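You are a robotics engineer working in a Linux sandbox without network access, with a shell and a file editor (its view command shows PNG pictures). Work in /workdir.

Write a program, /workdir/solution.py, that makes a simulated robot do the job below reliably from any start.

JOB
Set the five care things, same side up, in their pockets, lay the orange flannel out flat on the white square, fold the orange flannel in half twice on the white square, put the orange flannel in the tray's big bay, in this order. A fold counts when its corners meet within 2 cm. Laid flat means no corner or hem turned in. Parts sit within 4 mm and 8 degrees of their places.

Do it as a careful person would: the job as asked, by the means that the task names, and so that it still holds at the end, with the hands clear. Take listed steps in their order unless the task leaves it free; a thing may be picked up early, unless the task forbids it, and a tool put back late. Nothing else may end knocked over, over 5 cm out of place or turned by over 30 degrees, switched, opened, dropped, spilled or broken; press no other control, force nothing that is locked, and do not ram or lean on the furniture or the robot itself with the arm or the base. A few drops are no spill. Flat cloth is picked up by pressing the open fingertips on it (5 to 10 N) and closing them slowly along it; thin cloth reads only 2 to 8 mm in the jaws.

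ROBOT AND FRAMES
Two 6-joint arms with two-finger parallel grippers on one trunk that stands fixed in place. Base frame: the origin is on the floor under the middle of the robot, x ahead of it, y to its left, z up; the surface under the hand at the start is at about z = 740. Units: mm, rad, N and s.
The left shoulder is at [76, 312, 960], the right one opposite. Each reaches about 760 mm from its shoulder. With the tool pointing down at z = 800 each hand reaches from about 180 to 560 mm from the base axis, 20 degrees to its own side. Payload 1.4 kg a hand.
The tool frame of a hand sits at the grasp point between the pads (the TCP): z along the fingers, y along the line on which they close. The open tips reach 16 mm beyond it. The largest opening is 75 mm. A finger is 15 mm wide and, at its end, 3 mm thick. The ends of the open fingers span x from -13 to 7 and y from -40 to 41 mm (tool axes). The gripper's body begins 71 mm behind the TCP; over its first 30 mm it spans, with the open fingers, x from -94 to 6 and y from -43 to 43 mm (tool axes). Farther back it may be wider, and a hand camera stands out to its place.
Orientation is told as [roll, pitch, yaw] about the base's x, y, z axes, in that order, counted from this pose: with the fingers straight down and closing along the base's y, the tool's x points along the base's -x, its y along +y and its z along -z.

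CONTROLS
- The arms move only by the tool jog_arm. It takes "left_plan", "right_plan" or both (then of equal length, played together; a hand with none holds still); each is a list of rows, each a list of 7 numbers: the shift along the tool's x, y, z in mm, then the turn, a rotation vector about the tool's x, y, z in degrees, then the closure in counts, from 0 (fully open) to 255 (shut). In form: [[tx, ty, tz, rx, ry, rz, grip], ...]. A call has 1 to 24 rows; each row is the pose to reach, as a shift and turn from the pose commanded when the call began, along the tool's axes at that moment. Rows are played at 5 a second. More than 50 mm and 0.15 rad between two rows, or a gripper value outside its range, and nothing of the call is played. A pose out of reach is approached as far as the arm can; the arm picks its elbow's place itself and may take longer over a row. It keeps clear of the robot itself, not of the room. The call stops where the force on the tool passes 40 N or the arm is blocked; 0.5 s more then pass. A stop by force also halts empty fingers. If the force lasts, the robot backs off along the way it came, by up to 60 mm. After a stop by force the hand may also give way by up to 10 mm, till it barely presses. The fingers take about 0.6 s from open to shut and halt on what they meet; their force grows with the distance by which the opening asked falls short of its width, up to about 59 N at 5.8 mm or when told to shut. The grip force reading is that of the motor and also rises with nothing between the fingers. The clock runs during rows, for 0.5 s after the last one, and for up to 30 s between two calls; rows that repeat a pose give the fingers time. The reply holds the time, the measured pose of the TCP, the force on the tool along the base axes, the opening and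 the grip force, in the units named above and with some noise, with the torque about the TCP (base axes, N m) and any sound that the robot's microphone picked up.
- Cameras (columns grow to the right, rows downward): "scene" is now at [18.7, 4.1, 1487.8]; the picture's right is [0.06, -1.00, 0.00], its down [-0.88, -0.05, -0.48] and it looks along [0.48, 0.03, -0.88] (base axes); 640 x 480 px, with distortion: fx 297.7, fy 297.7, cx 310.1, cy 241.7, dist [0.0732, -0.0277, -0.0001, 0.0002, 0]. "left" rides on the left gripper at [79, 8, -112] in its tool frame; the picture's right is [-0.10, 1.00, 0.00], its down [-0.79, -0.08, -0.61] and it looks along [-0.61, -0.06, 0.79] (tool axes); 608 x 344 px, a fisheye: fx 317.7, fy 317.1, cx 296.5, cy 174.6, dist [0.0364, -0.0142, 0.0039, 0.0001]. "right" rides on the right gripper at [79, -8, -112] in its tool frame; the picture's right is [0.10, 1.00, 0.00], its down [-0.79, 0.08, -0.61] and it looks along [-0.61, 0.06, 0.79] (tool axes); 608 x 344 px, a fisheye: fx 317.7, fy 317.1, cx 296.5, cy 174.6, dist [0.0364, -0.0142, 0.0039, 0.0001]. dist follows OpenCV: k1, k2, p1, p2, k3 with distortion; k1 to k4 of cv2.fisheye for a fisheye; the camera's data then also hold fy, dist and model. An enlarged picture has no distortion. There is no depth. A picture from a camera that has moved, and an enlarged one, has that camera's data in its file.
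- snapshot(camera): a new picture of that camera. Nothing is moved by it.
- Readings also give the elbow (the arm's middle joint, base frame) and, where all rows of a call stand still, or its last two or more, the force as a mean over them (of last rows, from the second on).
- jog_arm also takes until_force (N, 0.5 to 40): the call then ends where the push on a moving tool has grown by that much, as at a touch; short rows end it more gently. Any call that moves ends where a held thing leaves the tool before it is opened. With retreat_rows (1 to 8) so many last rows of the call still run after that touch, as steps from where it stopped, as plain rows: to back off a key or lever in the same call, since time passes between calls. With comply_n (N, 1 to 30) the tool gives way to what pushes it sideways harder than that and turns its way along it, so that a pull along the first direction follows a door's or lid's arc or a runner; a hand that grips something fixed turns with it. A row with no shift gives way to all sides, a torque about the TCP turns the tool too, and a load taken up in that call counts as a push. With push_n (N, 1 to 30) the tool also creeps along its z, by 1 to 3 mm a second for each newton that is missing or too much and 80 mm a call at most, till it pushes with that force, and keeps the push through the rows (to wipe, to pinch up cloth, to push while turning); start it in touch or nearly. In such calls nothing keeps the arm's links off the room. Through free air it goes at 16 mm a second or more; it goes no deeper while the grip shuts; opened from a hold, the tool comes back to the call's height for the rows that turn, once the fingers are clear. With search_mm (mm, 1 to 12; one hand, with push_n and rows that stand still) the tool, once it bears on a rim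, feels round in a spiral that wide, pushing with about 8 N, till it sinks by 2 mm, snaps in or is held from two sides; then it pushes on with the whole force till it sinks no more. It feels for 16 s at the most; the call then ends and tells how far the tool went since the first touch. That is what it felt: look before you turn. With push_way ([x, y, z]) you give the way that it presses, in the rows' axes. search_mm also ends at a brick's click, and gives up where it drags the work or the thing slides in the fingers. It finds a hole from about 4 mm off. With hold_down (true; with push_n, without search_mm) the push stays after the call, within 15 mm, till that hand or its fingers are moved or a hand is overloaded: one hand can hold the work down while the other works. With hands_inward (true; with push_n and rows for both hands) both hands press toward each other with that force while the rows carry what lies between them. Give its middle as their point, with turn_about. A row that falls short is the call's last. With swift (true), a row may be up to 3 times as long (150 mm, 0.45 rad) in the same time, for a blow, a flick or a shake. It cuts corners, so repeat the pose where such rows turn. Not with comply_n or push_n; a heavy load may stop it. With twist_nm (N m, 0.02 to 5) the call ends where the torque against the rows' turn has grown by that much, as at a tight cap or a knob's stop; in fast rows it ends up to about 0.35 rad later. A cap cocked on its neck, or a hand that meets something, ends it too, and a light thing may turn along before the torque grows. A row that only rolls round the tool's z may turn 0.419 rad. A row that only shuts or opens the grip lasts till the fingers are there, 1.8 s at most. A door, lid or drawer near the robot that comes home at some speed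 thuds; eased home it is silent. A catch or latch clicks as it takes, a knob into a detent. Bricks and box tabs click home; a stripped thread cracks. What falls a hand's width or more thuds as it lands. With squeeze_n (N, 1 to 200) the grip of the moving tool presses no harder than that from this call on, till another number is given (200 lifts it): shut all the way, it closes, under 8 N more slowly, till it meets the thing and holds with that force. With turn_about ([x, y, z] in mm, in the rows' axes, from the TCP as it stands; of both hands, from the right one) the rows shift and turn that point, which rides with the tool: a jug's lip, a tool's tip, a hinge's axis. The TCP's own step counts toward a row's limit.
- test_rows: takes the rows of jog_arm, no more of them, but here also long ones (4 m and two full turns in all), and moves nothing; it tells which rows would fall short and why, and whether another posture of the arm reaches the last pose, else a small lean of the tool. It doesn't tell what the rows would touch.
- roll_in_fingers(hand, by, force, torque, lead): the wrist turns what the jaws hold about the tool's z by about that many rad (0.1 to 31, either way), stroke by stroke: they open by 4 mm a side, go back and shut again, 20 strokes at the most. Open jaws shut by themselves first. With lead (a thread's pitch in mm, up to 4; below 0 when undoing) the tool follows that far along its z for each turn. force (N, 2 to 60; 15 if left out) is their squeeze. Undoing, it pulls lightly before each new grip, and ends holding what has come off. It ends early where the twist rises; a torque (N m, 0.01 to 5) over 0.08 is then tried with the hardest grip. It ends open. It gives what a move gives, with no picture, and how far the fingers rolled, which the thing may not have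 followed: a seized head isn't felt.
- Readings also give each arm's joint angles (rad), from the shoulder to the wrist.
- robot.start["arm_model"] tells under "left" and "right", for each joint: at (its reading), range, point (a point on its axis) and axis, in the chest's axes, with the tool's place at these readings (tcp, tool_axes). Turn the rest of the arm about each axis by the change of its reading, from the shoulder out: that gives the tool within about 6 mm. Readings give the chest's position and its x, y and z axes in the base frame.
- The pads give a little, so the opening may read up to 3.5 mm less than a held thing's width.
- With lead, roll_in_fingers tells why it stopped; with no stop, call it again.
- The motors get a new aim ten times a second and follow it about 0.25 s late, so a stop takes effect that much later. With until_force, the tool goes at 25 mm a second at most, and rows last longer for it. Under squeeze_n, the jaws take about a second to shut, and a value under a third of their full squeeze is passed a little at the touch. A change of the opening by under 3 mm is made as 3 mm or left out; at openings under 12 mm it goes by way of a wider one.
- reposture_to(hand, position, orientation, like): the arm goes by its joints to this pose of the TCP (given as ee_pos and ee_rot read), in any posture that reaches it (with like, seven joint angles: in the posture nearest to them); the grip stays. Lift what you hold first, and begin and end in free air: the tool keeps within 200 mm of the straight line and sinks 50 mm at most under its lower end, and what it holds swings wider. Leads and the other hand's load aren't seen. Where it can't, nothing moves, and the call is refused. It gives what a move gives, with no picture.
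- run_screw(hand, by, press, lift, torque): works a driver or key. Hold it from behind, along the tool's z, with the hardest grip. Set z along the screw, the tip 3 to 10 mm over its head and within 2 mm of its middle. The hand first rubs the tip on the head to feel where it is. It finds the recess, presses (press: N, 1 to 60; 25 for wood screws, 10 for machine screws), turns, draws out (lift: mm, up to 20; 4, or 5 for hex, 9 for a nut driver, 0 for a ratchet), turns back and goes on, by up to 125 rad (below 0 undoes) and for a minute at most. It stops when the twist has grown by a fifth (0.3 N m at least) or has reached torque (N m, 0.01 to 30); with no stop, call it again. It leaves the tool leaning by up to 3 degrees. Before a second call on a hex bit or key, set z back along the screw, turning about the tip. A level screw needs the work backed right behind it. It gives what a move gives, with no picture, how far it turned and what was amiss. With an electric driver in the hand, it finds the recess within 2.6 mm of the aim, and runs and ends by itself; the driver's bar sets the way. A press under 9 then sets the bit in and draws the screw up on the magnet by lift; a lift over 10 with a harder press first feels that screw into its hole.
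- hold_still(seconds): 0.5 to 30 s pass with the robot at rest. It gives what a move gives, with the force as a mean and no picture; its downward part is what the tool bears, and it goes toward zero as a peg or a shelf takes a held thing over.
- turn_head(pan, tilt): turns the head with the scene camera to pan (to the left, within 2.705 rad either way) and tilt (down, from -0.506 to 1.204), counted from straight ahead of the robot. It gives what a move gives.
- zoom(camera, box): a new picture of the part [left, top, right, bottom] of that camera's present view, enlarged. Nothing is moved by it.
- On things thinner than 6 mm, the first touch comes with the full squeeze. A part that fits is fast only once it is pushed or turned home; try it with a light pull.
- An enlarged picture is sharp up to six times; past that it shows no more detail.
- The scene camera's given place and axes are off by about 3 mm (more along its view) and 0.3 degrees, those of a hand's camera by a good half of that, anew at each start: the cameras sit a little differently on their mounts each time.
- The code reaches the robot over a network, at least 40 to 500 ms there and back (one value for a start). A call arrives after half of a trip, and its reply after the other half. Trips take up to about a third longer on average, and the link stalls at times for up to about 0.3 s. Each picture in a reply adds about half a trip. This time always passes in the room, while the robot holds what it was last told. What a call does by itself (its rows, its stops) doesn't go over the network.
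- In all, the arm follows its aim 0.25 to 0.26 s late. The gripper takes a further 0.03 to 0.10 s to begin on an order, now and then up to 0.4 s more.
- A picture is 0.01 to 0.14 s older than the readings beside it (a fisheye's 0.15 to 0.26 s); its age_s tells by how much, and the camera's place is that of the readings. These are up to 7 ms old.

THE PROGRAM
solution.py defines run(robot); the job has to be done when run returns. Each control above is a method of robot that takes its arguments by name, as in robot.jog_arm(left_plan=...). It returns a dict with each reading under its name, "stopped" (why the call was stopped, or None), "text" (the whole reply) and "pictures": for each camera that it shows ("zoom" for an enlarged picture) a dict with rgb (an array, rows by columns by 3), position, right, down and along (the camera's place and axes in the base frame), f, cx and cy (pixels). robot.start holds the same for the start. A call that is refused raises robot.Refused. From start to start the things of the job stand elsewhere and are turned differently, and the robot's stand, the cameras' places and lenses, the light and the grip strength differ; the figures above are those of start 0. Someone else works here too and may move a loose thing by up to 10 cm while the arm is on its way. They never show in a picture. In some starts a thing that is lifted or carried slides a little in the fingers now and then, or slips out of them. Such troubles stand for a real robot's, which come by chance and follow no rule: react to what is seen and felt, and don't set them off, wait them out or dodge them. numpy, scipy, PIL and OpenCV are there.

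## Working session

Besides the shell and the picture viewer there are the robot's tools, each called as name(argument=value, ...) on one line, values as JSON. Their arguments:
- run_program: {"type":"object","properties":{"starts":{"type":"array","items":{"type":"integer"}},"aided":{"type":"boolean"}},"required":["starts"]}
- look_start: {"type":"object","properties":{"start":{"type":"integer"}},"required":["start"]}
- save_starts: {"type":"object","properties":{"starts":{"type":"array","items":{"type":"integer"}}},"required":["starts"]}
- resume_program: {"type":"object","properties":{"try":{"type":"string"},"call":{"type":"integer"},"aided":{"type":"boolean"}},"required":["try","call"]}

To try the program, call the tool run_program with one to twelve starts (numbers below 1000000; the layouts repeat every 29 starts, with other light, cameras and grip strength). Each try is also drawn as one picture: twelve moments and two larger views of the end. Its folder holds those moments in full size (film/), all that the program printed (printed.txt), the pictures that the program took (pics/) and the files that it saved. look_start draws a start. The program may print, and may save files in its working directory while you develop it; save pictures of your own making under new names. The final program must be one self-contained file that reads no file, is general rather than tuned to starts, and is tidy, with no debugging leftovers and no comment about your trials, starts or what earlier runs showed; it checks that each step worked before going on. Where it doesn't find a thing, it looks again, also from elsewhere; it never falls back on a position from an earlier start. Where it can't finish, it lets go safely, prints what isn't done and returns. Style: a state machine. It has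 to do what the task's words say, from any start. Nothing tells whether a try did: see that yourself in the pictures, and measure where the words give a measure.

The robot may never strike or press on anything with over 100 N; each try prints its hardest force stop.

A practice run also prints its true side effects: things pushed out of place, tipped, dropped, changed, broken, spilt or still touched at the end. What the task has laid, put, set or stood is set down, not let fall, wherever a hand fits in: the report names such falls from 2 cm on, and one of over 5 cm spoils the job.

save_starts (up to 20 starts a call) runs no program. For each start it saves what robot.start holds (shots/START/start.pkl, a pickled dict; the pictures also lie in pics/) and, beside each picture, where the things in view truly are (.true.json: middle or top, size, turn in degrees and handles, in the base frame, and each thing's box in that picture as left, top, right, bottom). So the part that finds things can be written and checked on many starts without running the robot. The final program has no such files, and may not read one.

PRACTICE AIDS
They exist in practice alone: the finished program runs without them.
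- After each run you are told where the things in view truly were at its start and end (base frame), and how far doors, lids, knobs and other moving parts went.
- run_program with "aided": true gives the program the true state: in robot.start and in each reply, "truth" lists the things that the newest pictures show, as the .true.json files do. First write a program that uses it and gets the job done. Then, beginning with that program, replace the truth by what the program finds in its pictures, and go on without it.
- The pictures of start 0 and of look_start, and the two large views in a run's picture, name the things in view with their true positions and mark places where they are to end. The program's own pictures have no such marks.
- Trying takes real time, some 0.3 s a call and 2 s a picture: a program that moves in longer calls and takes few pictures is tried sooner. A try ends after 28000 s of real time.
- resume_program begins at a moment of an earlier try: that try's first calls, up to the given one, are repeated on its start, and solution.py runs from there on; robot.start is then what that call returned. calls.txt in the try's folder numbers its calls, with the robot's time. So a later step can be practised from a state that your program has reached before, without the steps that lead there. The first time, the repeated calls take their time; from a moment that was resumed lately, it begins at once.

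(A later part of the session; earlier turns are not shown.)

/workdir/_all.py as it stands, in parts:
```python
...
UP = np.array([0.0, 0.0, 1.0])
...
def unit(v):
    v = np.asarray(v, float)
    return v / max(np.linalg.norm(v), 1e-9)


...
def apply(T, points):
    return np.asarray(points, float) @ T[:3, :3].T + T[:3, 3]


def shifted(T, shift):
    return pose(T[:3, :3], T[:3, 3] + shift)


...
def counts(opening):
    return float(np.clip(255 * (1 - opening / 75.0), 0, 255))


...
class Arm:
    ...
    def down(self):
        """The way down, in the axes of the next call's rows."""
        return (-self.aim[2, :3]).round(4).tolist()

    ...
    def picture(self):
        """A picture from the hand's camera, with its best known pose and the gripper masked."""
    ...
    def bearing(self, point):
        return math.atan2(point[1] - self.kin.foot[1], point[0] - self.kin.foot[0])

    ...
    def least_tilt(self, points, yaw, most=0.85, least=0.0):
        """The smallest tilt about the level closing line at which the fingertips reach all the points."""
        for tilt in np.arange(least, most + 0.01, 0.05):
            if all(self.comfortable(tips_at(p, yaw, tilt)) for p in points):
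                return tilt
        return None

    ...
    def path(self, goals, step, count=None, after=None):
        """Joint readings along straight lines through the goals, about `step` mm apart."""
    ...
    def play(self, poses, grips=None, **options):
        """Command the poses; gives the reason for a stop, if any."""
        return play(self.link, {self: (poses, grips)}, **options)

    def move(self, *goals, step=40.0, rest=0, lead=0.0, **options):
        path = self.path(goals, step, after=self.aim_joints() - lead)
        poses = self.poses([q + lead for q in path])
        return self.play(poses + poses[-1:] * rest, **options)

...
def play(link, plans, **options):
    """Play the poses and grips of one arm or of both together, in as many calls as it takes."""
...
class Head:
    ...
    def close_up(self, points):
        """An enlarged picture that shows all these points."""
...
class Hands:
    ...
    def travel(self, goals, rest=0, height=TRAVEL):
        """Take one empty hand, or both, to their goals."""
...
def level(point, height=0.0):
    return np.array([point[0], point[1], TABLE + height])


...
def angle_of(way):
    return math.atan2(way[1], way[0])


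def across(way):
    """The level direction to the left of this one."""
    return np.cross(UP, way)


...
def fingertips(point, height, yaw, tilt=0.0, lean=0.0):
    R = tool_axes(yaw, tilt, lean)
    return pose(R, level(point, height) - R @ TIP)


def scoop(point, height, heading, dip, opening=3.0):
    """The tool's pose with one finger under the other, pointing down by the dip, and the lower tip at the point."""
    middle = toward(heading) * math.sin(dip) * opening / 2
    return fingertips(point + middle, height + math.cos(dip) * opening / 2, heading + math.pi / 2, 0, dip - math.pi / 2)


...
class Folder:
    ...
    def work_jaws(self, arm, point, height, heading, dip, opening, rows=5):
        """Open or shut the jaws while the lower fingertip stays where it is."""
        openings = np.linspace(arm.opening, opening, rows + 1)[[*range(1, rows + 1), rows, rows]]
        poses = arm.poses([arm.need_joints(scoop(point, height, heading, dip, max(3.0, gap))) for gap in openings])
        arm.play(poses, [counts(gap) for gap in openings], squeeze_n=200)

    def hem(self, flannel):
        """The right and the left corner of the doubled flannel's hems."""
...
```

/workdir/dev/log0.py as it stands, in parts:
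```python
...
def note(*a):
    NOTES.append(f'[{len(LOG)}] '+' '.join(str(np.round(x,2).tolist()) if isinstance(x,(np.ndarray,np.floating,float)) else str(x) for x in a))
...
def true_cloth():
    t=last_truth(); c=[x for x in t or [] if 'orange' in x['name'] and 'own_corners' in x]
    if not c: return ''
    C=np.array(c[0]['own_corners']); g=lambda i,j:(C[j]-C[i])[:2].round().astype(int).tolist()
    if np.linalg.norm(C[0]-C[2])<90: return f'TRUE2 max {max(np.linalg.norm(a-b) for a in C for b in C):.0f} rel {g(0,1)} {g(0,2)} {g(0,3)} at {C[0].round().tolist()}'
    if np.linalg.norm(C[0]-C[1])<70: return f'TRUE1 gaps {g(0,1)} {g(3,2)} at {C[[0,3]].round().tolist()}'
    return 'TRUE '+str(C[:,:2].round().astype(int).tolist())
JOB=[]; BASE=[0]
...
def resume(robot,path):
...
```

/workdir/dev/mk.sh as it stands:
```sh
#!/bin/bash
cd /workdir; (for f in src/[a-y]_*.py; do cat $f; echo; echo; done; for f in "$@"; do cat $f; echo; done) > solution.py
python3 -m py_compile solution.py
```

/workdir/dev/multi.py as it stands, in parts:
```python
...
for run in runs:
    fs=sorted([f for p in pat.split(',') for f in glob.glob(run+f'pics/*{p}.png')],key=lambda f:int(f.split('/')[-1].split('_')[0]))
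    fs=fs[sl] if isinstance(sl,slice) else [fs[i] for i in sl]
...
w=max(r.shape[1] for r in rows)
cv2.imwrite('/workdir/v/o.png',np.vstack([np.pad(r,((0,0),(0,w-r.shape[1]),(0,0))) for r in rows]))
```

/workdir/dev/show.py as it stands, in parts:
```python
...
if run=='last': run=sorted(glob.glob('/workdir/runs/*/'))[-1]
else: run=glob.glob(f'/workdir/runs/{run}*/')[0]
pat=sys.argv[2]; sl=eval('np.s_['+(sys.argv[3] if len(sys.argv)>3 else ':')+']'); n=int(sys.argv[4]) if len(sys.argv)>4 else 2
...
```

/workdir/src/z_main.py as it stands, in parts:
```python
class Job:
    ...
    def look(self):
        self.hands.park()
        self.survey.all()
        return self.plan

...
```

run_program(starts=[15,6], aided=true)

```text
start 15: the program ran to its end; ended at 225 s after 91 calls; force stops 0; side effects: flannel is still touched; picture: runs/048_start15/film.png
truly, at the start (base frame, mm): wooden care tray middle [622.0, -261.0, 751.0], turned 1.0 degrees; small wax tin middle [664.0, 293.0, 753.0], turned 147.0 degrees; crepe eraser middle [370.0, -285.0, 754.0], turned 175.0 degrees; small wax tin middle [589.0, -452.0, 753.0], turned -141.0 degrees; cream jar middle [394.0, 445.0, 764.0], turned 52.0 degrees; welt brush middle [529.0, 436.0, 758.0], turned -124.0 degrees; orange flannel middle [541.0, 135.0, 749.0], its own corners [[448.0, 49.0, 741.0], [583.0, -20.0, 743.0], [638.0, 222.0, 741.0], [496.0, 286.0, 741.0]], 57% lying open; white square top [397.0, 130.0, 740.0], turned -90.0 degrees; tray's big bay top [556.0, -262.0, 745.0], turned 1.0 degrees
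truly, at the end (base frame, mm): wooden care tray middle [622.0, -261.0, 751.0], turned 1.0 degrees; small wax tin middle [664.0, 293.0, 753.0], turned 147.0 degrees; crepe eraser middle [370.0, -285.0, 754.0], turned 175.0 degrees; small wax tin middle [589.0, -452.0, 753.0], turned -141.0 degrees; cream jar middle [394.0, 445.0, 764.0], turned 52.0 degrees; welt brush middle [529.0, 436.0, 758.0], turned -124.0 degrees; orange flannel middle [413.0, 63.0, 750.0], its own corners [[403.0, -17.0, 741.0], [430.0, -11.0, 741.0], [487.0, 100.0, 753.0], [520.0, 77.0, 741.0]], 30% lying open; white square top [397.0, 130.0, 740.0], turned -90.0 degrees; tray's big bay top [556.0, -262.0, 745.0], turned 1.0 degrees
EXC

start 6: the program ran to its end; ended at 180 s after 76 calls; force stops 0; side effects: flannel is still touched; picture: runs/048_start6/film.png
truly, at the start (base frame, mm): wooden care tray middle [347.0, -151.0, 751.0], turned 83.0 degrees; small wax tin middle [298.0, 447.0, 753.0], turned -70.0 degrees; crepe eraser middle [304.0, -412.0, 754.0], turned 3.0 degrees; small wax tin middle [663.0, -275.0, 753.0], turned 16.0 degrees; cream jar middle [620.0, 274.0, 764.0], turned -89.0 degrees; welt brush middle [548.0, 495.0, 758.0], turned -154.0 degrees; orange flannel middle [491.0, 185.0, 749.0], its own corners [[398.0, 99.0, 741.0], [533.0, 30.0, 743.0], [588.0, 272.0, 741.0], [446.0, 336.0, 741.0]], 57% lying open; white square top [347.0, 180.0, 740.0], turned -90.0 degrees; tray's big bay top [339.0, -217.0, 745.0], turned 83.0 degrees
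truly, at the end (base frame, mm): wooden care tray middle [347.0, -151.0, 751.0], turned 83.0 degrees; small wax tin middle [298.0, 447.0, 753.0], turned -70.0 degrees; crepe eraser middle [304.0, -412.0, 754.0], turned 3.0 degrees; small wax tin middle [663.0, -275.0, 753.0], turned 16.0 degrees; cream jar middle [620.0, 274.0, 764.0], turned -89.0 degrees; welt brush middle [548.0, 495.0, 758.0], turned -154.0 degrees; orange flannel middle [428.0, 162.0, 743.0], its own corners [[446.0, 25.0, 741.0], [443.0, 20.0, 744.0], [520.0, 262.0, 742.0], [520.0, 266.0, 741.0]], 50% lying open; white square top [347.0, 180.0, 740.0], turned -90.0 degrees; tray's big bay top [339.0, -217.0, 745.0], turned 83.0 degrees
EXC
```

```bash
cd /workdir && cat > dev/cn.sh <<'E'
#!/bin/bash
# cloth notes
for d in /workdir/runs/$1*/; do echo "== $(basename $d)"; grep -vE "\] (settle|sight|tray|look|pocket|caught|fixtures|camera|adrift|renewed|STATE|checkpoint|${2:-zzz}) " $d/notes.txt | sed -E 's/, /,/g; s/\.0([],])/\1/g; s/stopped in row[^[]*/STOP /' | cut -c1-${4:-200} | tail -${3:-40}; done
E
chmod +x dev/cn.sh; dev/cn.sh 048
```

```text
== 048_start15
[44] drawn None (array([20.13010721,17.99946795,-0.79362806]),array([3.6 ,1.27,7.54])) (array([ 8.16767104, 1.79108237,-4.90010794]),array([3.35,0.68,7.76]))
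[50] flannel [[271,20],[524,3],[531,255],[283,272]] [254,252,249,252] [351,361] 250 TRUE [[267,13],[522,-4],[531,252],[279,268]]
[50] spread (np.int64(0),np.int64(3)) [([291,39],[-17,-15]),([302,252],[-26,-14])]
[53] pressed None (array([-0.39544977,-0.4737855 , 7.4717632 ]),array([-1.13,-0.82, 3.51])) (array([-0.212629  ,-1.20776588, 5.1513693 ]),array([-0.27, 0.21, 0.73]))
[54] drawn None (array([5.41863111,4.53064103,0.65422309]),array([2.53,3.1 ,5.6 ])) (array([-0.17065334,-1.00729269,-7.75736718]),array([0.47,0.62,0.08]))
[60] flannel [[263,10],[516,-4],[525,248],[276,266]] [253,252,250,256] [354,361] 251 TRUE [[260,4],[515,-11],[524,244],[272,262]]
[63] corners right [[-1,6.7],[0.3,5.4]]
[65] pressed None (array([-0.9501138 ,-0.96849046, 6.38160505]),array([-1.5 ,-2.12, 9.83]))
[66] pinched right [391.56,25.67,746.46] 4.1 None
[68] corners left [[-4.8,-12.8],[-6.7,-2.1]]
[70] pressed None (array([-1.21236256,-0.32032963,-7.29941995]),array([-1.22, 3.15,10.81]))
[71] pinched left [394.78,225.25,733.23] 2.0 None
[82] flannel [[341,16],[450,-0],[455,253],[357,261]] [110,254,99,246] [264,278] 170 TRUE1 gaps [21,14] [0,13] at [[428,-21,741],[455,237,741]]
[82] hem [449.75,-0.32,740] [455.53,-0.33,740] [465.17,251.65,740] 0.56 TRUE1 gaps [21,14] [0,13] at [[428,-21,741],[455,237,741]]
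[86] clamp 2.0
[88] flannel [[324,48],[430,-4],[509,230],[405,218]] [118,248,105,188] [260,224] 162 TRUE1 gaps [26,5] [3,16] at [[402,-17,741],[504,211,741]]
[88] hem [428.99,-5.02,740] [447.5,-5.05,740] [415.49,247,740] 0.17 TRUE1 gaps [26,5] [3,16] at [[402,-17,741],[504,211,741]]
[88] page [416.07,228.68,740] 108.06 0.4 95.0
[90] held [-2.96,-0.96,7.96]
[91] Traceback (most recent call last):
  File "solution.py",line 2151,in run
    try: body(robot)
         ~~~~^^^^^^^
  File "solution.py",line 2322,in run
    f.fold_again(); f.look(); checkpoint('f2')
    ~~~~~~~~~~~~^^
  File "solution.py",line 2107,in fold_again
    self.turn_page()
    ~~~~~~~~~~~~~~^^
  File "solution.py",line 2129,in turn_page
    arm.move(shifted(arm.tool,along * 30 + UP * 22),step=8)
    ~~~~~~~~^^^^^^^^^^^^^^^^^^^^^^^^^^^^^^^^^^^^^^^^^^^^^^^^^
  File "solution.py",line 708,in move
    path = self.path(goals,step,after=self.aim_joints() - lead)
  File "solution.py",line 674,in path
    q1 = self.need_joints(goal)
  File "solution.py",line 715,in need_joints
    raise Trouble(f"the {self.side} hand does not reach {np.round(goal[:3,3])}")
<run_path>.Trouble: the left hand does not reach [429. -18. 786.]

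== 048_start6
[39] flannel [[400,95],[532,27],[586,266],[447,329]] [149,245,153,238] [253,314] 182 TRUE [[398,99],[533,30],[588,272],[446,336]]
[39] spread (np.int64(0),np.int64(3)) [([422,104],[-166,-56]),([463,306],[-201,-40])]
[42] pressed None (array([1.72655859,3.45678911,3.65983134]),array([-1.26,-1.65, 3.69])) (array([-1.70816075,-0.07117868, 1.36264876]),array([-0.12, 0.02, 1.15]))
[44] drawn None (array([13.74661096,13.57480787, 1.18578941]),array([3.34,1.89,7.12])) (array([1.81738945,2.23751846,0.05451154]),array([2.67,1.02,4.62]))
[50] flannel [[247,44],[501,35],[495,288],[247,291]] [255,253,247,247] [348,361] 249 TRUE [[246,46],[503,38],[496,295],[246,296]]
[53] corners right [[1.6,3.6],[0.6,3.8]]
[55] pressed None (array([-1.33597528,-2.51285952, 2.03910473]),array([-2.43,-2.42, 9.31]))
[56] pinched right [376.83,58.54,742.14] 2.0 None
[58] corners left [[-2.6,-4.5],[-0.4,-2.4]]
[60] pressed None (array([-0.92831888,-0.58201085, 1.5199016 ]),array([-1.52, 2.75,10.35]))
[61] pinched left [372.17,261.97,740.8] 2.0 None
[72] flannel [[341,37],[459,26],[461,280],[356,289]] [118,254,105,253] [271,282] 172 TRUE1 gaps [-2,-6] [2,-5] at [[461,35,741],[459,292,741]]
[72] hem [459.05,26.16,740] [462.45,26.14,740] [467.67,278.12,740] 0.67 TRUE1 gaps [-2,-6] [2,-5] at [[461,35,741],[459,292,741]]
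[76] clamp 0.0
[76] Traceback (most recent call last):
  File "solution.py",line 2151,in run
    try: body(robot)
         ~~~~^^^^^^^
  File "solution.py",line 2322,in run
    f.fold_again(); f.look(); checkpoint('f2')
    ~~~~~~~~~~~~^^
  File "solution.py",line 2105,in fold_again
    self.check_hold(arm)
    ~~~~~~~~~~~~~~~^^^^^
  File "solution.py",line 2038,in check_hold
    raise Trouble(f"the flannel is not in the {arm.side} hand")
<run_path>.Trouble: the flannel is not in the left hand
```

```bash
cd /workdir && cat > dev/show2.py <<'E'
import sys,glob,cv2,numpy as np
# show2.py ncols width  run:pats:slice ...
n=int(sys.argv[1]); W=int(sys.argv[2]); fs=[]
for a in sys.argv[3:]:
    run,pat,sl=a.split('/')
    for d in sorted(glob.glob(f'/workdir/runs/{run}*/')):
        fs+=sorted([f for p in pat.split(',') for f in glob.glob(d+f'pics/*{p}.png')],key=lambda f:int(f.split('/')[-1].split('_')[0]))[eval('np.s_['+sl+']')]
H=max(int(cv2.imread(f).shape[0]*W/cv2.imread(f).shape[1]) for f in fs); ims=[]
for f in fs:
    im=cv2.imread(f); k=min(W/im.shape[1],H/im.shape[0]); im=cv2.resize(im,None,fx=k,fy=k,interpolation=cv2.INTER_AREA)[:H,:W]
    im=np.clip(255*(im/255.)**0.8,0,255).astype(np.uint8)
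    o=np.zeros((H,W,3),np.uint8); o[:im.shape[0],:im.shape[1]]=im
    cv2.putText(o,f.split('/')[-3].split('start')[1]+':'+f.split('/')[-1][:-4],(4,14),0,.45,(0,255,255),1); ims.append(o)
while len(ims)%n: ims.append(ims[0]*0)
cv2.imwrite('/workdir/v/o.png',np.vstack([np.hstack(ims[i:i+n]) for i in range(0,len(ims),n)]))
E
python3 dev/show2.py 3 430 048_start15/zoom,right,left/-5: 048_start6/zoom/-1:; grep -E "sight left" runs/048_start15/notes.txt | sed 's/, /,/g'
```

```text
[13] sight left [6.38,2.43,-5.54] [1.37,-1.45,-0.53] 1.0 256
[15] sight left [-3.63,0.01,-0.2] [0.21,0.22,-0.09] 1.0 101
[17] sight left [0.19,3.38,-1.79] [0.75,-0.46,0.32] 0.82 509
[19] sight left [1.98,-2.11,2.75] [0.12,-0.1,-0.44] 0.84 492
[21] sight left [-1.13,0.89,-1.39] [0.3,-0.3,0.18] 0.79 497
[23] sight left [1.39,-2.38,1.7] [0.95,0.42,-0.59] 0.84 366
```

View /workdir/v/o.png

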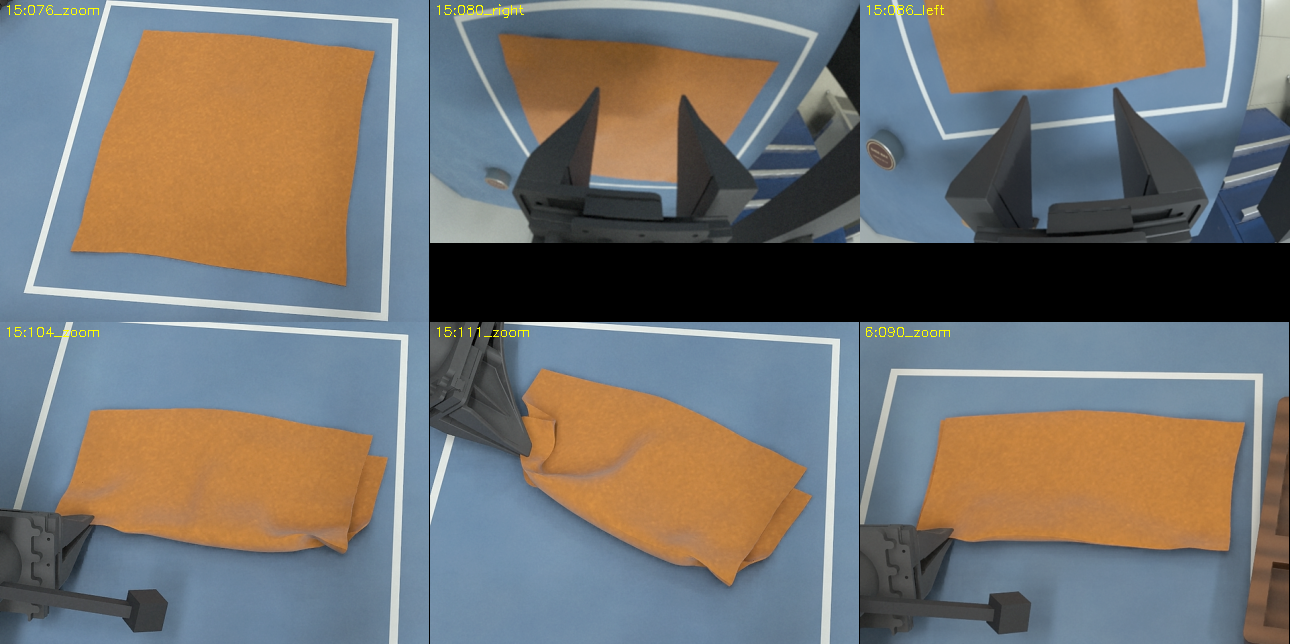

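```bash
cd /workdir && grep -nE "^def " dev/logger.py | sed -n '14,70p' | cut -c1-150 | tr '\n' ';'; echo; for d in runs/02[6-9]* runs/03[0-5]*; do echo "== $d: $(tail -4 $d/solution.py | tr '\n' ' ' | cut -c1-330)"; grep -hE "gaps|pinched" $d/notes.txt | sed 's/, /,/g' | cut -c1-70 | tail -4 | tr '\n' ';'; echo; done 2>/dev/null | cut -c1-420
```

```text
97:def start_no():;99:def flat2(b):;104:def fold(b,spec,opening,push=7,height=95,end_z=8,rel=30,back=None,show=True):;122:def carry(link,goals,**o):;127:def airfold(b,spec,start,way,opening,lift=150,length=125,push=7,tilt=0.0,extra=0,rel=30,show=True,endz=6):;145:def G(p,z,yaw,tilt=0,lean=0):;147:def dirv(a): return np.array([math.cos(a),math.sin(a),0]);148:def checkpoint(b,name):;151:def resume(robot,path):;157:def least_lean(a,p,z,yaw,tilt,sign):;161:def release(b,arms,rel=30):;163:def fold1(b,C,op=70,ins=15,phi=140,length=122,slack=0):;179:def fold2(b,C,op=70,ins=15,way=1,tl=-25,tr=40,length=122,endz=10):;192:def downway(a): return (a.aim[:3,:3].T@-UP).round(3).tolist();193:def lowered(T,d): return pose(T[:3,:3],T[:3,3]-UP*d);194:def pinch2(s,spots,opening=30,push=7,rows=10,mode='pos'):;218:def transfer(b,mid,off,a0,op=55,lift=170,run=150):;242:def near_ok(a,p,z,yaw,tilt,lo,hi,leans=(0,)):;247:def fold2(b,C,op=55,ins=15,tl=-15,tr=42,length=122,endz=10,run=160,shift=80):;261:def edge_grip(a,p,inward,yaw,tilt,op,ins,lean,F=7,rows=12,follow=1.0):;273:def transfer2(b,edge,u,w,op=50,ins=32,lift=150,run=150,lean_end=0,F=3):;288:def outline(v,z=741.):;297:def edge_near(v,p,out,half=38,z=741.):;302:def fold1(b,C,op=55,ins=15,phi=142,length=122,stretch=5,run=160,proud=10,shift=22):;318:def gaps(tag,C,way):;320:def fold2(b,C,op=55,flip=False,into=2,tr=45,length=122,endz=10,run=160,shift=60,rins=8,stretch=2):;338:def pinch1(a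,p,yaw,t,op=55,F=7,rows=16):;344:def fold2s(b,C,op=55,into=4,length=135,endz=8,run=190,shift=50,tl=8,F=7,way=-1,watch=False):;363:def strip_frame(C):;365:def frame_at(p,z,y):;367:def page(b,C,way=1,back=25,op=50,ins=32,top=10,low=48,slack=6,watch=(.25,.5,.75,1),over=0,F=3,rel=True,width=122):;389:def pinch1(a,p,yaw,t,op=55,F=7,rows=16,lean=0):;396:def fold1k(b,C,op=55,ins=15,phi=135,length=122,stretch=5,run=160,shift=22,F=10,lean=45,keep=True):;413:def page2(b,C,top=10,low=48,slack=4,watch=(.5,1),over=0,side=0,endz=14,rel=True):;430:def fold1k(b,C,op=55,ins=15,phi=85,length=122,stretch=5,run=150,cx=400,F=10,lean=45,keep=True):;447:def page2(b,C,top=15,low=48,slack=4,watch=(.5,1),over=0,side=0,endz=14,rel=True):;466:def book(b,C,op=55,a=68,F=10,beta=10,delta=18,lean=41,tilt=22,lift=135,run=150,allow=4,length=122,show=True,tow=0,strip=False):;495:def pinchb(b,spots,t,op=55,F=10,rows=16):;508:def scoop(p,z,heading,dep,op,s):;512:def zip_page(b,C,ins=22,hem=48,op=24,dep=45,z=5,over=0,endlean=10,slack=3,rel=True):;524:def turn_page(b,C,s,over=0,endlean=10,slack=3,rel=True,side=0):;537:def hold(a,p,yaw,tilt,lean,F=3):;540:def unhold(a):;542:def under(b,edge,h,op=40,dep=42,z=3,depth=25,s=1,rise=0):;550:def to_bay(b,bay,head,s=-1,dep=62,lift=135,run=110,inset=38,endz=16,hang=115):;
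== runs/026_start87: def run(robot):     b=resume(robot,'/workdir/runs/025_start87/ck_f1.pkl'); L,R,link=b.L,b.R,b.link     fold2s(b,b.look(),watch=True,length=150); checkpoint(b,'f2')  
[9] pinched [2.29,0.8,1.04] [-0.56,-0.05,7.74] 4.1;[28] gaps2 max 81 way,lat [[-14,8],[57,3],[-24,-3],[-19,-8]];
== runs/027_start87:     m,u,w,h=strip_frame(C)     L.grip=0; L.move(G(m+u*190-w*10,60,math.atan2(-u[1],-u[0]),.3))     page(b,C); checkpoint(b,'f2')  
[9] pinched [2.71,3.35,5.77] [-0.5,-0.6,6.74] 2.1;[9] pinched [-0.49,1.55,1.45] [-1.22,0.45,9.0] 2.2;[19] gaps1 u,w [[-5.0,0.1],[-5.69,5.71]];[43] gaps2 max 35 way,lat [[-20,-9],[8,13],[3,-5],[9,1]];
== runs/028_start87:     b=resume(robot,'/workdir/runs/025_start87/ck_flat.pkl'); L,R,link=b.L,b.R,b.link     C=fold1k(b,b.look()); checkpoint(b,'f1')     page2(b,C,watch=(.25,.5,.65,.8,1)); checkpoint(b,'f2')  
[7] pinched [0.38,3.4,4.69] 2.1;[12] pinched [-2.81,3.39,1.37] 2.4;[21] gaps1 u,w [[-3.0,0.0],[-4.0,2.0]];
== runs/029_start87:     b=resume(robot,'/workdir/runs/025_start87/ck_flat.pkl'); L,R,link=b.L,b.R,b.link     C=fold1k(b,b.look()); checkpoint(b,'f1')     page2(b,C,watch=(.25,.5,.65,.8,1)); checkpoint(b,'f2')  
[7] pinched [2.13,2.76,5.26] 2.1;[12] pinched [3.7,-5.1,1.62] 2.2;[21] gaps1 u,w [[2.0,1.0],[6.0,-11.0]];[37] gaps2 max 157 way,lat [[27,35],[25,36],[45,-12],[-97,-59]];
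== runs/030_start87: def run(robot):     b=resume(robot,'/workdir/runs/025_start87/ck_flat.pkl'); L,R,link=b.L,b.R,b.link     book(b,b.look()); checkpoint(b,'f2')  
[7] pinched [4.13,7.5,6.43] 2.0;[12] pinched [0.5,0.33,1.4] 2.0;
== runs/031_start87: def run(robot):     b=resume(robot,'/workdir/runs/025_start87/ck_flat.pkl'); L,R,link=b.L,b.R,b.link     book(b,b.look()); checkpoint(b,'f2')  
[7] pinched [5.58,8.89,6.47] 2.0;[7] pinched [2.75,-1.29,1.56] 2.0;
== runs/032_start87: def run(robot):     b=resume(robot,'/workdir/runs/025_start87/ck_flat.pkl'); L,R,link=b.L,b.R,b.link     book(b,b.look()); checkpoint(b,'f2')  
[7] pinched [0.98,4.82,5.67] 2.0;[7] pinched [3.78,-1.72,1.68] 2.0;[32] gaps2 max 35 way,lat [[17,-4],[-17,4],[11,3],[-10,-2]];
== runs/033_start87:     b=resume(robot,'/workdir/runs/025_start87/ck_flat.pkl'); L,R,link=b.L,b.R,b.link     C=fold1k(b,b.look(),phi=90,cx=350); checkpoint(b,'f1')     zip_page(b,C); checkpoint(b,'f2')  
[6] pinched [0.22,1.96,4.7] 2.1;[11] pinched [-2.0,-3.96,1.71] 2.2;[20] gaps1 u,w [[-3.0,2.0],[-0.0,-1.0]];[40] gaps2 max 12 way,lat [[-3,-4],[-1,-2],[7,1],[-3,6]];
== runs/034_start87:     hold(L,e-out*60-d*20,D(-90),.4,-.3)     under(b,P(e,0)+d*5,-out,s=-1)     unhold(L); checkpoint(b,'under')  

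== runs/035_start87: def run(robot):     b=resume(robot,'/workdir/runs/034_start87/ck_under.pkl'); L,R,link=b.L,b.R,b.link     to_bay(b,[609,-220],D(-20))  
[13] gaps3 max 18 way,lat [[-2,4],[-3,2],[-3,-8],[9,2]];
```

```bash
cd /workdir && sed -n '261,272p;367,378p' dev/logger.py | cut -c1-250; python3 dev/show2.py 4 330 027_start87/zoom/-12: 
```

```text
def edge_grip(a,p,inward,yaw,tilt,op,ins,lean,F=7,rows=12,follow=1.0):
    """p on the edge; inner finger stands ins inside."""
    y=tool_axes(yaw,tilt)[:,1]; s=np.sign(y@inward)
    c=p+inward*(ins-op/2)
    a.grip=counts(op); a.move(G(c,50,yaw,tilt,s*lean)); a.move(G(c,12,yaw,tilt,s*lean),step=10,rest=3)
    T=pose(a.aim[:3,:3],a.aim[:3,3]+(P(c,0)-tip(a))*[.8,.8,0])
    o=dict(push_n=F,push_way=downway(a))
    ks=np.linspace(0,1,rows)
    poses=[T]*7+[pose(T[:3,:3],T[:3,3]+inward*k*(op-5)/2*follow) for k in ks]; grips=[counts(op)]*7+[counts(op*(1-k)) for k in ks]
    r=a.play(poses+poses[-1:]*3,grips+[255]*3,**o)
    if r: a.play([a.aim]*6,list(np.linspace(counts(a.opening),255,4))+[255]*2,**o)
    return c+inward*(op-5)/2*follow,s*lean
def page(b,C,way=1,back=25,op=50,ins=32,top=10,low=48,slack=6,watch=(.25,.5,.75,1),over=0,F=3,rel=True,width=122):
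    L,R,link=b.L,b.R,b.link
    m,u,w,h=strip_frame(C); d=u*way; r=h-back
    yaw=math.atan2(w[1],w[0])+(-math.pi/2 if way>0 else math.pi/2)
    edge=m-w*width-d*r
    t0=R.least_tilt([P(edge,0)],yaw,most=.6); note('t0',t0)
    p,le=edge_grip(R,edge,w,yaw,t0 or 0,op,ins,D(4),F=F); note('open',R.opening); b.snap(R)
    p=P(tip(R),0); r=(m-p)@d; c=p+d*r
    s=np.sign(tool_axes(yaw)[:,1]@w)
    def at(k):
        th=k*math.pi; n=UP*math.cos(th)+d*math.sin(th); rr=r-slack*math.sin(th)
        be=D(top+(low-top)*math.cos(th)**2); z=w*math.cos(be)-UP*math.sin(be)
```

View /workdir/v/o.png

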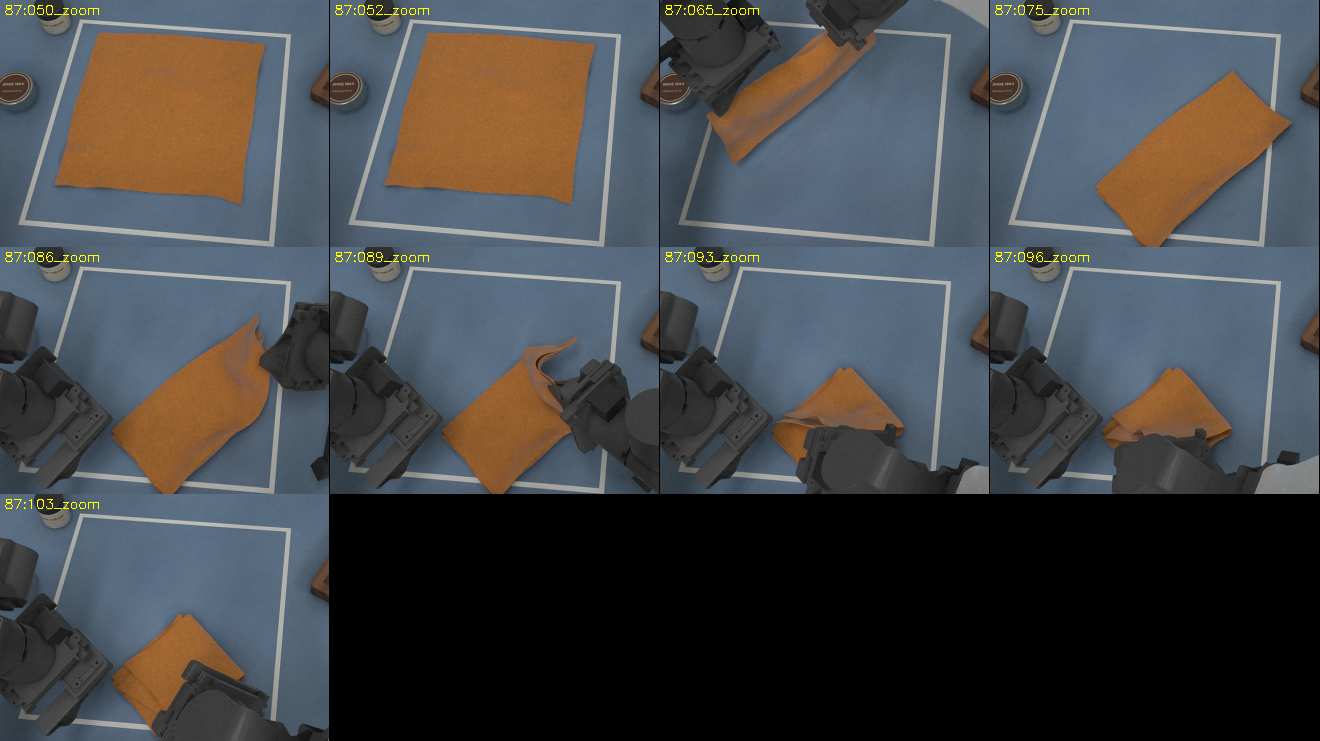

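```bash
cd /workdir && grep -h checkpoint runs/048*/notes.txt; cat >> dev/log0.py <<'E'
def snap(p,r=110):
    JOB[0].head.close_up([level(p)+[x,y,0] for x in (-r*.75,r*.75) for y in (-r,r)]); note('snap',true_cloth())
E
cat > dev/c2.py <<'E'
@guarded
def run(robot):
    j=resume(robot,'/workdir/runs/048_start6/ck_f1.pkl'); self=j.folder
    arm, dip, low = self.left, math.pi / 4, 4 + self.floor[self.left]
    right, left = self.hem(self.look())
    along, start = unit(right - left), level(arm.tip)
    outward = across(along); at=start+[50,-30,0]; note('start',start,left,arm.tip)
    snap(at,80)
    self.work_jaws(arm, start, low, angle_of(outward), dip, 24); snap(at,80); arm.picture()
    clamp = left + along * 22 - outward * 48
    turn = clamp + outward * ((start - clamp) @ outward)
    for s in (.33,.66,1):
        arm.move(scoop(start + (turn - start) * s, low, angle_of(outward) - s * math.pi / 2, dip, 24), step=16, rest=2); snap(at,80)
        note(apply(arm.tool,[3,-12,16]),apply(arm.tool,[3,12,16]))
    arm.picture()
    for s in (.33,.66,1):
        arm.move(scoop(turn+(clamp-turn)*s, low, angle_of(along), dip, 24), step=6, rest=2); snap(at,80)
        note(apply(arm.tool,[3,-12,16]),apply(arm.tool,[3,12,16]))
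    arm.picture()
E
dev/mk.sh dev/log0.py src/z_main.py dev/c2.py
```

```text
[60] checkpoint flat 60
[80] checkpoint f1 80
[86] checkpoint zip 86
    f.fold_again(); f.look(); checkpoint('f2')
[50] checkpoint flat 50
[70] checkpoint f1 70
    f.fold_again(); f.look(); checkpoint('f2')
```

resume_program(try="048_start6", call=70, aided=true)

```text
start 6: the program ran to its end; ended at 185 s after 20 calls; force stops 0; side effects: flannel is still touched; picture: runs/049_start6/film.png
truly, at the start (base frame, mm): wooden care tray middle [347.0, -151.0, 751.0], turned 83.0 degrees; small wax tin middle [298.0, 447.0, 753.0], turned -70.0 degrees; crepe eraser middle [304.0, -412.0, 754.0], turned 3.0 degrees; small wax tin middle [663.0, -275.0, 753.0], turned 16.0 degrees; cream jar middle [620.0, 274.0, 764.0], turned -89.0 degrees; welt brush middle [548.0, 495.0, 758.0], turned -154.0 degrees; orange flannel middle [491.0, 185.0, 749.0], its own corners [[398.0, 99.0, 741.0], [533.0, 30.0, 743.0], [588.0, 272.0, 741.0], [446.0, 336.0, 741.0]], 57% lying open; white square top [347.0, 180.0, 740.0], turned -90.0 degrees; tray's big bay top [339.0, -217.0, 745.0], turned 83.0 degrees
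truly, at the end (base frame, mm): wooden care tray middle [347.0, -151.0, 751.0], turned 83.0 degrees; small wax tin middle [298.0, 447.0, 753.0], turned -70.0 degrees; crepe eraser middle [304.0, -412.0, 754.0], turned 3.0 degrees; small wax tin middle [663.0, -275.0, 753.0], turned 16.0 degrees; cream jar middle [620.0, 274.0, 764.0], turned -89.0 degrees; welt brush middle [548.0, 495.0, 758.0], turned -154.0 degrees; orange flannel middle [427.0, 165.0, 745.0], its own corners [[448.0, 28.0, 741.0], [445.0, 23.0, 744.0], [515.0, 267.0, 742.0], [513.0, 274.0, 741.0]], 48% lying open; white square top [347.0, 180.0, 740.0], turned -90.0 degrees; tray's big bay top [339.0, -217.0, 745.0], turned 83.0 degrees
```

```bash
cd /workdir && dev/cn.sh 049 zzz 30 130; python3 dev/show2.py 4 330 049/zoom,left/-11:
```

```text
== 049_start6
[2] flannel [[341,37],[459,26],[461,280],[356,289]] [118,254,105,253] [271,282] 172 TRUE1 gaps [-2,-6] [2,-5] at [[461,35,741],[45
[2] hem [459.05,26.16,740] [462.52,26.14,740] [467.49,278.12,740] 0.72 TRUE1 gaps [-2,-6] [2,-5] at [[461,35,741],[459,292,741]]
[2] start [347.24,260.57,740] [467.48,278.02,740] [347.24,260.57,746.45]
[3] snap TRUE1 gaps [-2,-6] [2,-5] at [[461,35,741],[459,292,741]]
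[5] snap TRUE1 gaps [-2,-6] [1,-4] at [[461,35,741],[460,291,741]]
[8] snap TRUE1 gaps [-2,-5] [1,-4] at [[461,35,741],[464,290,741]]
[8] [363.24,253.01,764.07] [348.77,261.79,747.06]
[10] snap TRUE1 gaps [-2,-5] [1,-4] at [[461,35,741],[463,290,741]]
[10] [356.4,246.29,763.47] [348.06,261.22,746.65]
[12] snap TRUE1 gaps [-2,-6] [1,-4] at [[461,35,741],[462,290,741]]
[12] [348.31,242.08,765.13] [348.75,258.91,748.02]
[15] snap TRUE1 gaps [-1,-6] [3,-6] at [[460,35,741],[466,290,741]]
[15] [371,242.78,764.86] [371.81,259.67,747.82]
[17] snap TRUE1 gaps [-2,-5] [4,-6] at [[455,32,741],[487,283,741]]
[17] [394.34,241.57,763.81] [395.15,258.52,746.85]
[19] snap TRUE1 gaps [-3,-5] [2,-7] at [[448,28,741],[513,274,741]]
[19] [419.01,241.82,763.91] [419.86,258.79,746.97]
```

View /workdir/v/o.png

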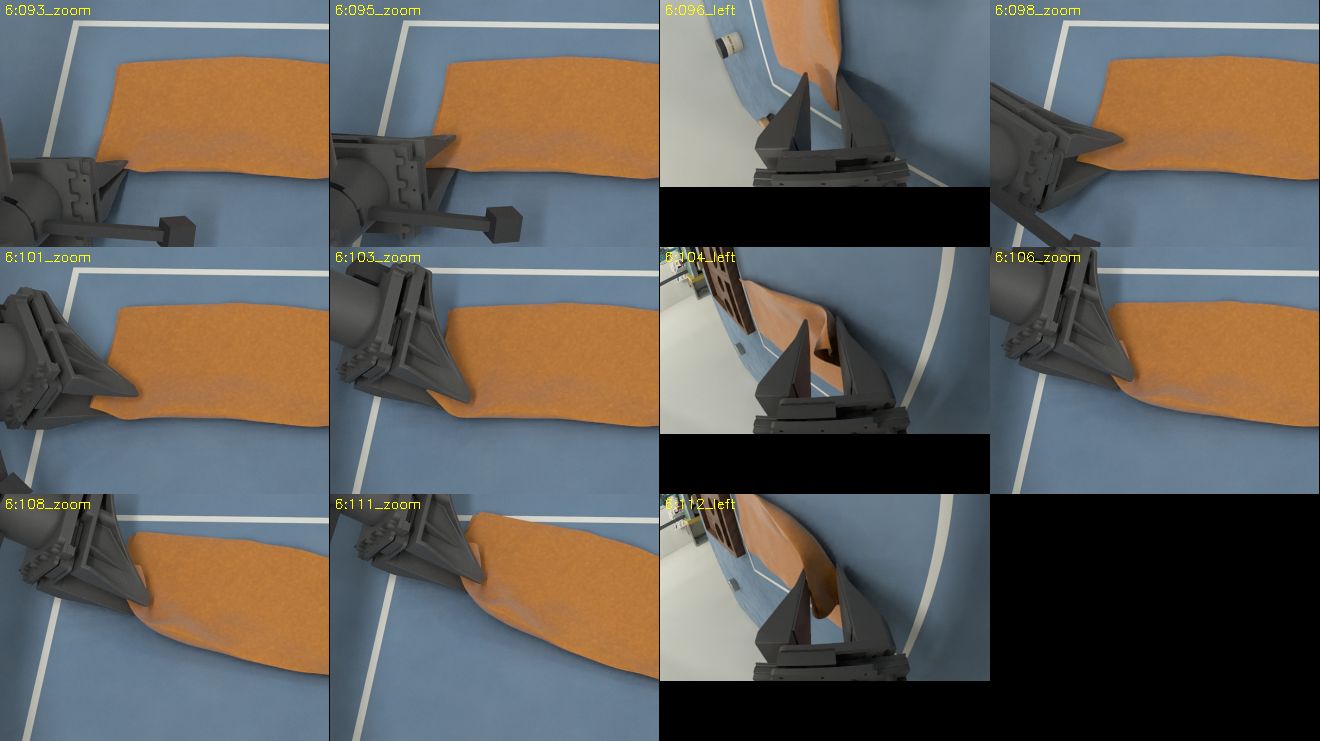

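```bash
cd /workdir && cat >> dev/log0.py <<'E'
def variant(first):
    import glob,os
    return int(os.path.basename(sorted(glob.glob('/workdir/runs/*'))[-1])[:3])-first
E
cat > dev/c2.py <<'E'
@guarded
def run(robot):
    j=resume(robot,'/workdir/runs/048_start6/ck_f1.pkl'); self=j.folder
    dipd,ins,z,op,hold=[(30,12,-1,40,0),(30,12,-1,40,1),(32,20,-1,40,1)][variant(50)]
    arm, dip, low = self.left, math.radians(dipd), z + self.floor[self.left]
    right, left = self.hem(self.look())
    along, start = unit(right - left), level(arm.tip)
    outward = across(along); at=start+[50,-30,0]; note('start',variant(50),start,left,arm.tip)
    self.work_jaws(arm, start, low+3, angle_of(outward), math.pi/4, op)
    clamp = left + along * ins - outward * 48
    turn = start + along*(ins-19)+outward*5
    arm.move(*[scoop(start + (turn - start) * s, low+2, angle_of(outward) - s * math.pi / 2, math.pi/4+(dip-math.pi/4)*s, op) for s in (.25,.5,.75,1)], step=16, rest=2); snap(at,80)
    note(apply(arm.tool,[3,op/2,16]),arm.force)
    R=self.right
    if hold:
        p=left+along*85-outward*75; R.grip=counts(50); yaw=R.bearing(p)+.2; t=R.least_tilt([p,level(p,40)],yaw,least=.65); note('tilt',t)
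        T=fingertips(p,0,yaw,t); self.hands.travel({R:shifted(T,UP*14)},3)
        R.play([R.aim]*8,push_n=3,push_way=R.down(),hold_down=True); note('hold',R.tip-p,R.force)
    for s in (.5,1):
        arm.move(scoop(turn+(clamp-turn)*s, low, angle_of(along), dip, op), step=6, rest=2); snap(at,80)
        note(apply(arm.tool,[3,op/2,16]),arm.force)
    arm.picture()
E
dev/mk.sh dev/log0.py src/z_main.py dev/c2.py
```

```text
(no output)
```

resume_program(try="048_start6", call=70)

```text
start 6: the program ran to its end; ended at 181 s after 11 calls; force stops 0; side effects: flannel is still touched; picture: runs/050_start6/film.png
truly, at the start (base frame, mm): wooden care tray middle [347.0, -151.0, 751.0], turned 83.0 degrees; small wax tin middle [298.0, 447.0, 753.0], turned -70.0 degrees; crepe eraser middle [304.0, -412.0, 754.0], turned 3.0 degrees; small wax tin middle [663.0, -275.0, 753.0], turned 16.0 degrees; cream jar middle [620.0, 274.0, 764.0], turned -89.0 degrees; welt brush middle [548.0, 495.0, 758.0], turned -154.0 degrees; orange flannel middle [491.0, 185.0, 749.0], its own corners [[398.0, 99.0, 741.0], [533.0, 30.0, 743.0], [588.0, 272.0, 741.0], [446.0, 336.0, 741.0]], 57% lying open; white square top [347.0, 180.0, 740.0], turned -90.0 degrees; tray's big bay top [339.0, -217.0, 745.0], turned 83.0 degrees
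truly, at the end (base frame, mm): wooden care tray middle [347.0, -151.0, 751.0], turned 83.0 degrees; small wax tin middle [298.0, 447.0, 753.0], turned -70.0 degrees; crepe eraser middle [304.0, -412.0, 754.0], turned 3.0 degrees; small wax tin middle [663.0, -275.0, 753.0], turned 16.0 degrees; cream jar middle [620.0, 274.0, 764.0], turned -89.0 degrees; welt brush middle [548.0, 495.0, 758.0], turned -154.0 degrees; orange flannel middle [403.0, 164.0, 743.0], its own corners [[461.0, 35.0, 741.0], [459.0, 30.0, 743.0], [465.0, 284.0, 748.0], [465.0, 287.0, 747.0]], 53% lying open; white square top [347.0, 180.0, 740.0], turned -90.0 degrees; tray's big bay top [339.0, -217.0, 745.0], turned 83.0 degrees
```

```bash
cd /workdir && ls runs | tail -2; dev/cn.sh 050 'flannel|hem' 30 130
```

```text
049_start6
050_start6
== 050_start6
[2] start 0 [347.24,260.57,740] [467.73,278.01,740] [347.24,260.57,746.45]
[6] snap 
[6] [354.82,266.91,744.88] [-1.49,-0.78,0.94]
[8] snap 
[8] [386,268.53,741.72] [-1.79,-0.02,1.71]
[10] snap 
[10] [417.81,269.75,741.59] [-2.37,-0.15,1.76]
```

```bash
cd /workdir && python3 dev/show2.py 4 330 050/zoom,left/-4:
```

```text
(no output)
```

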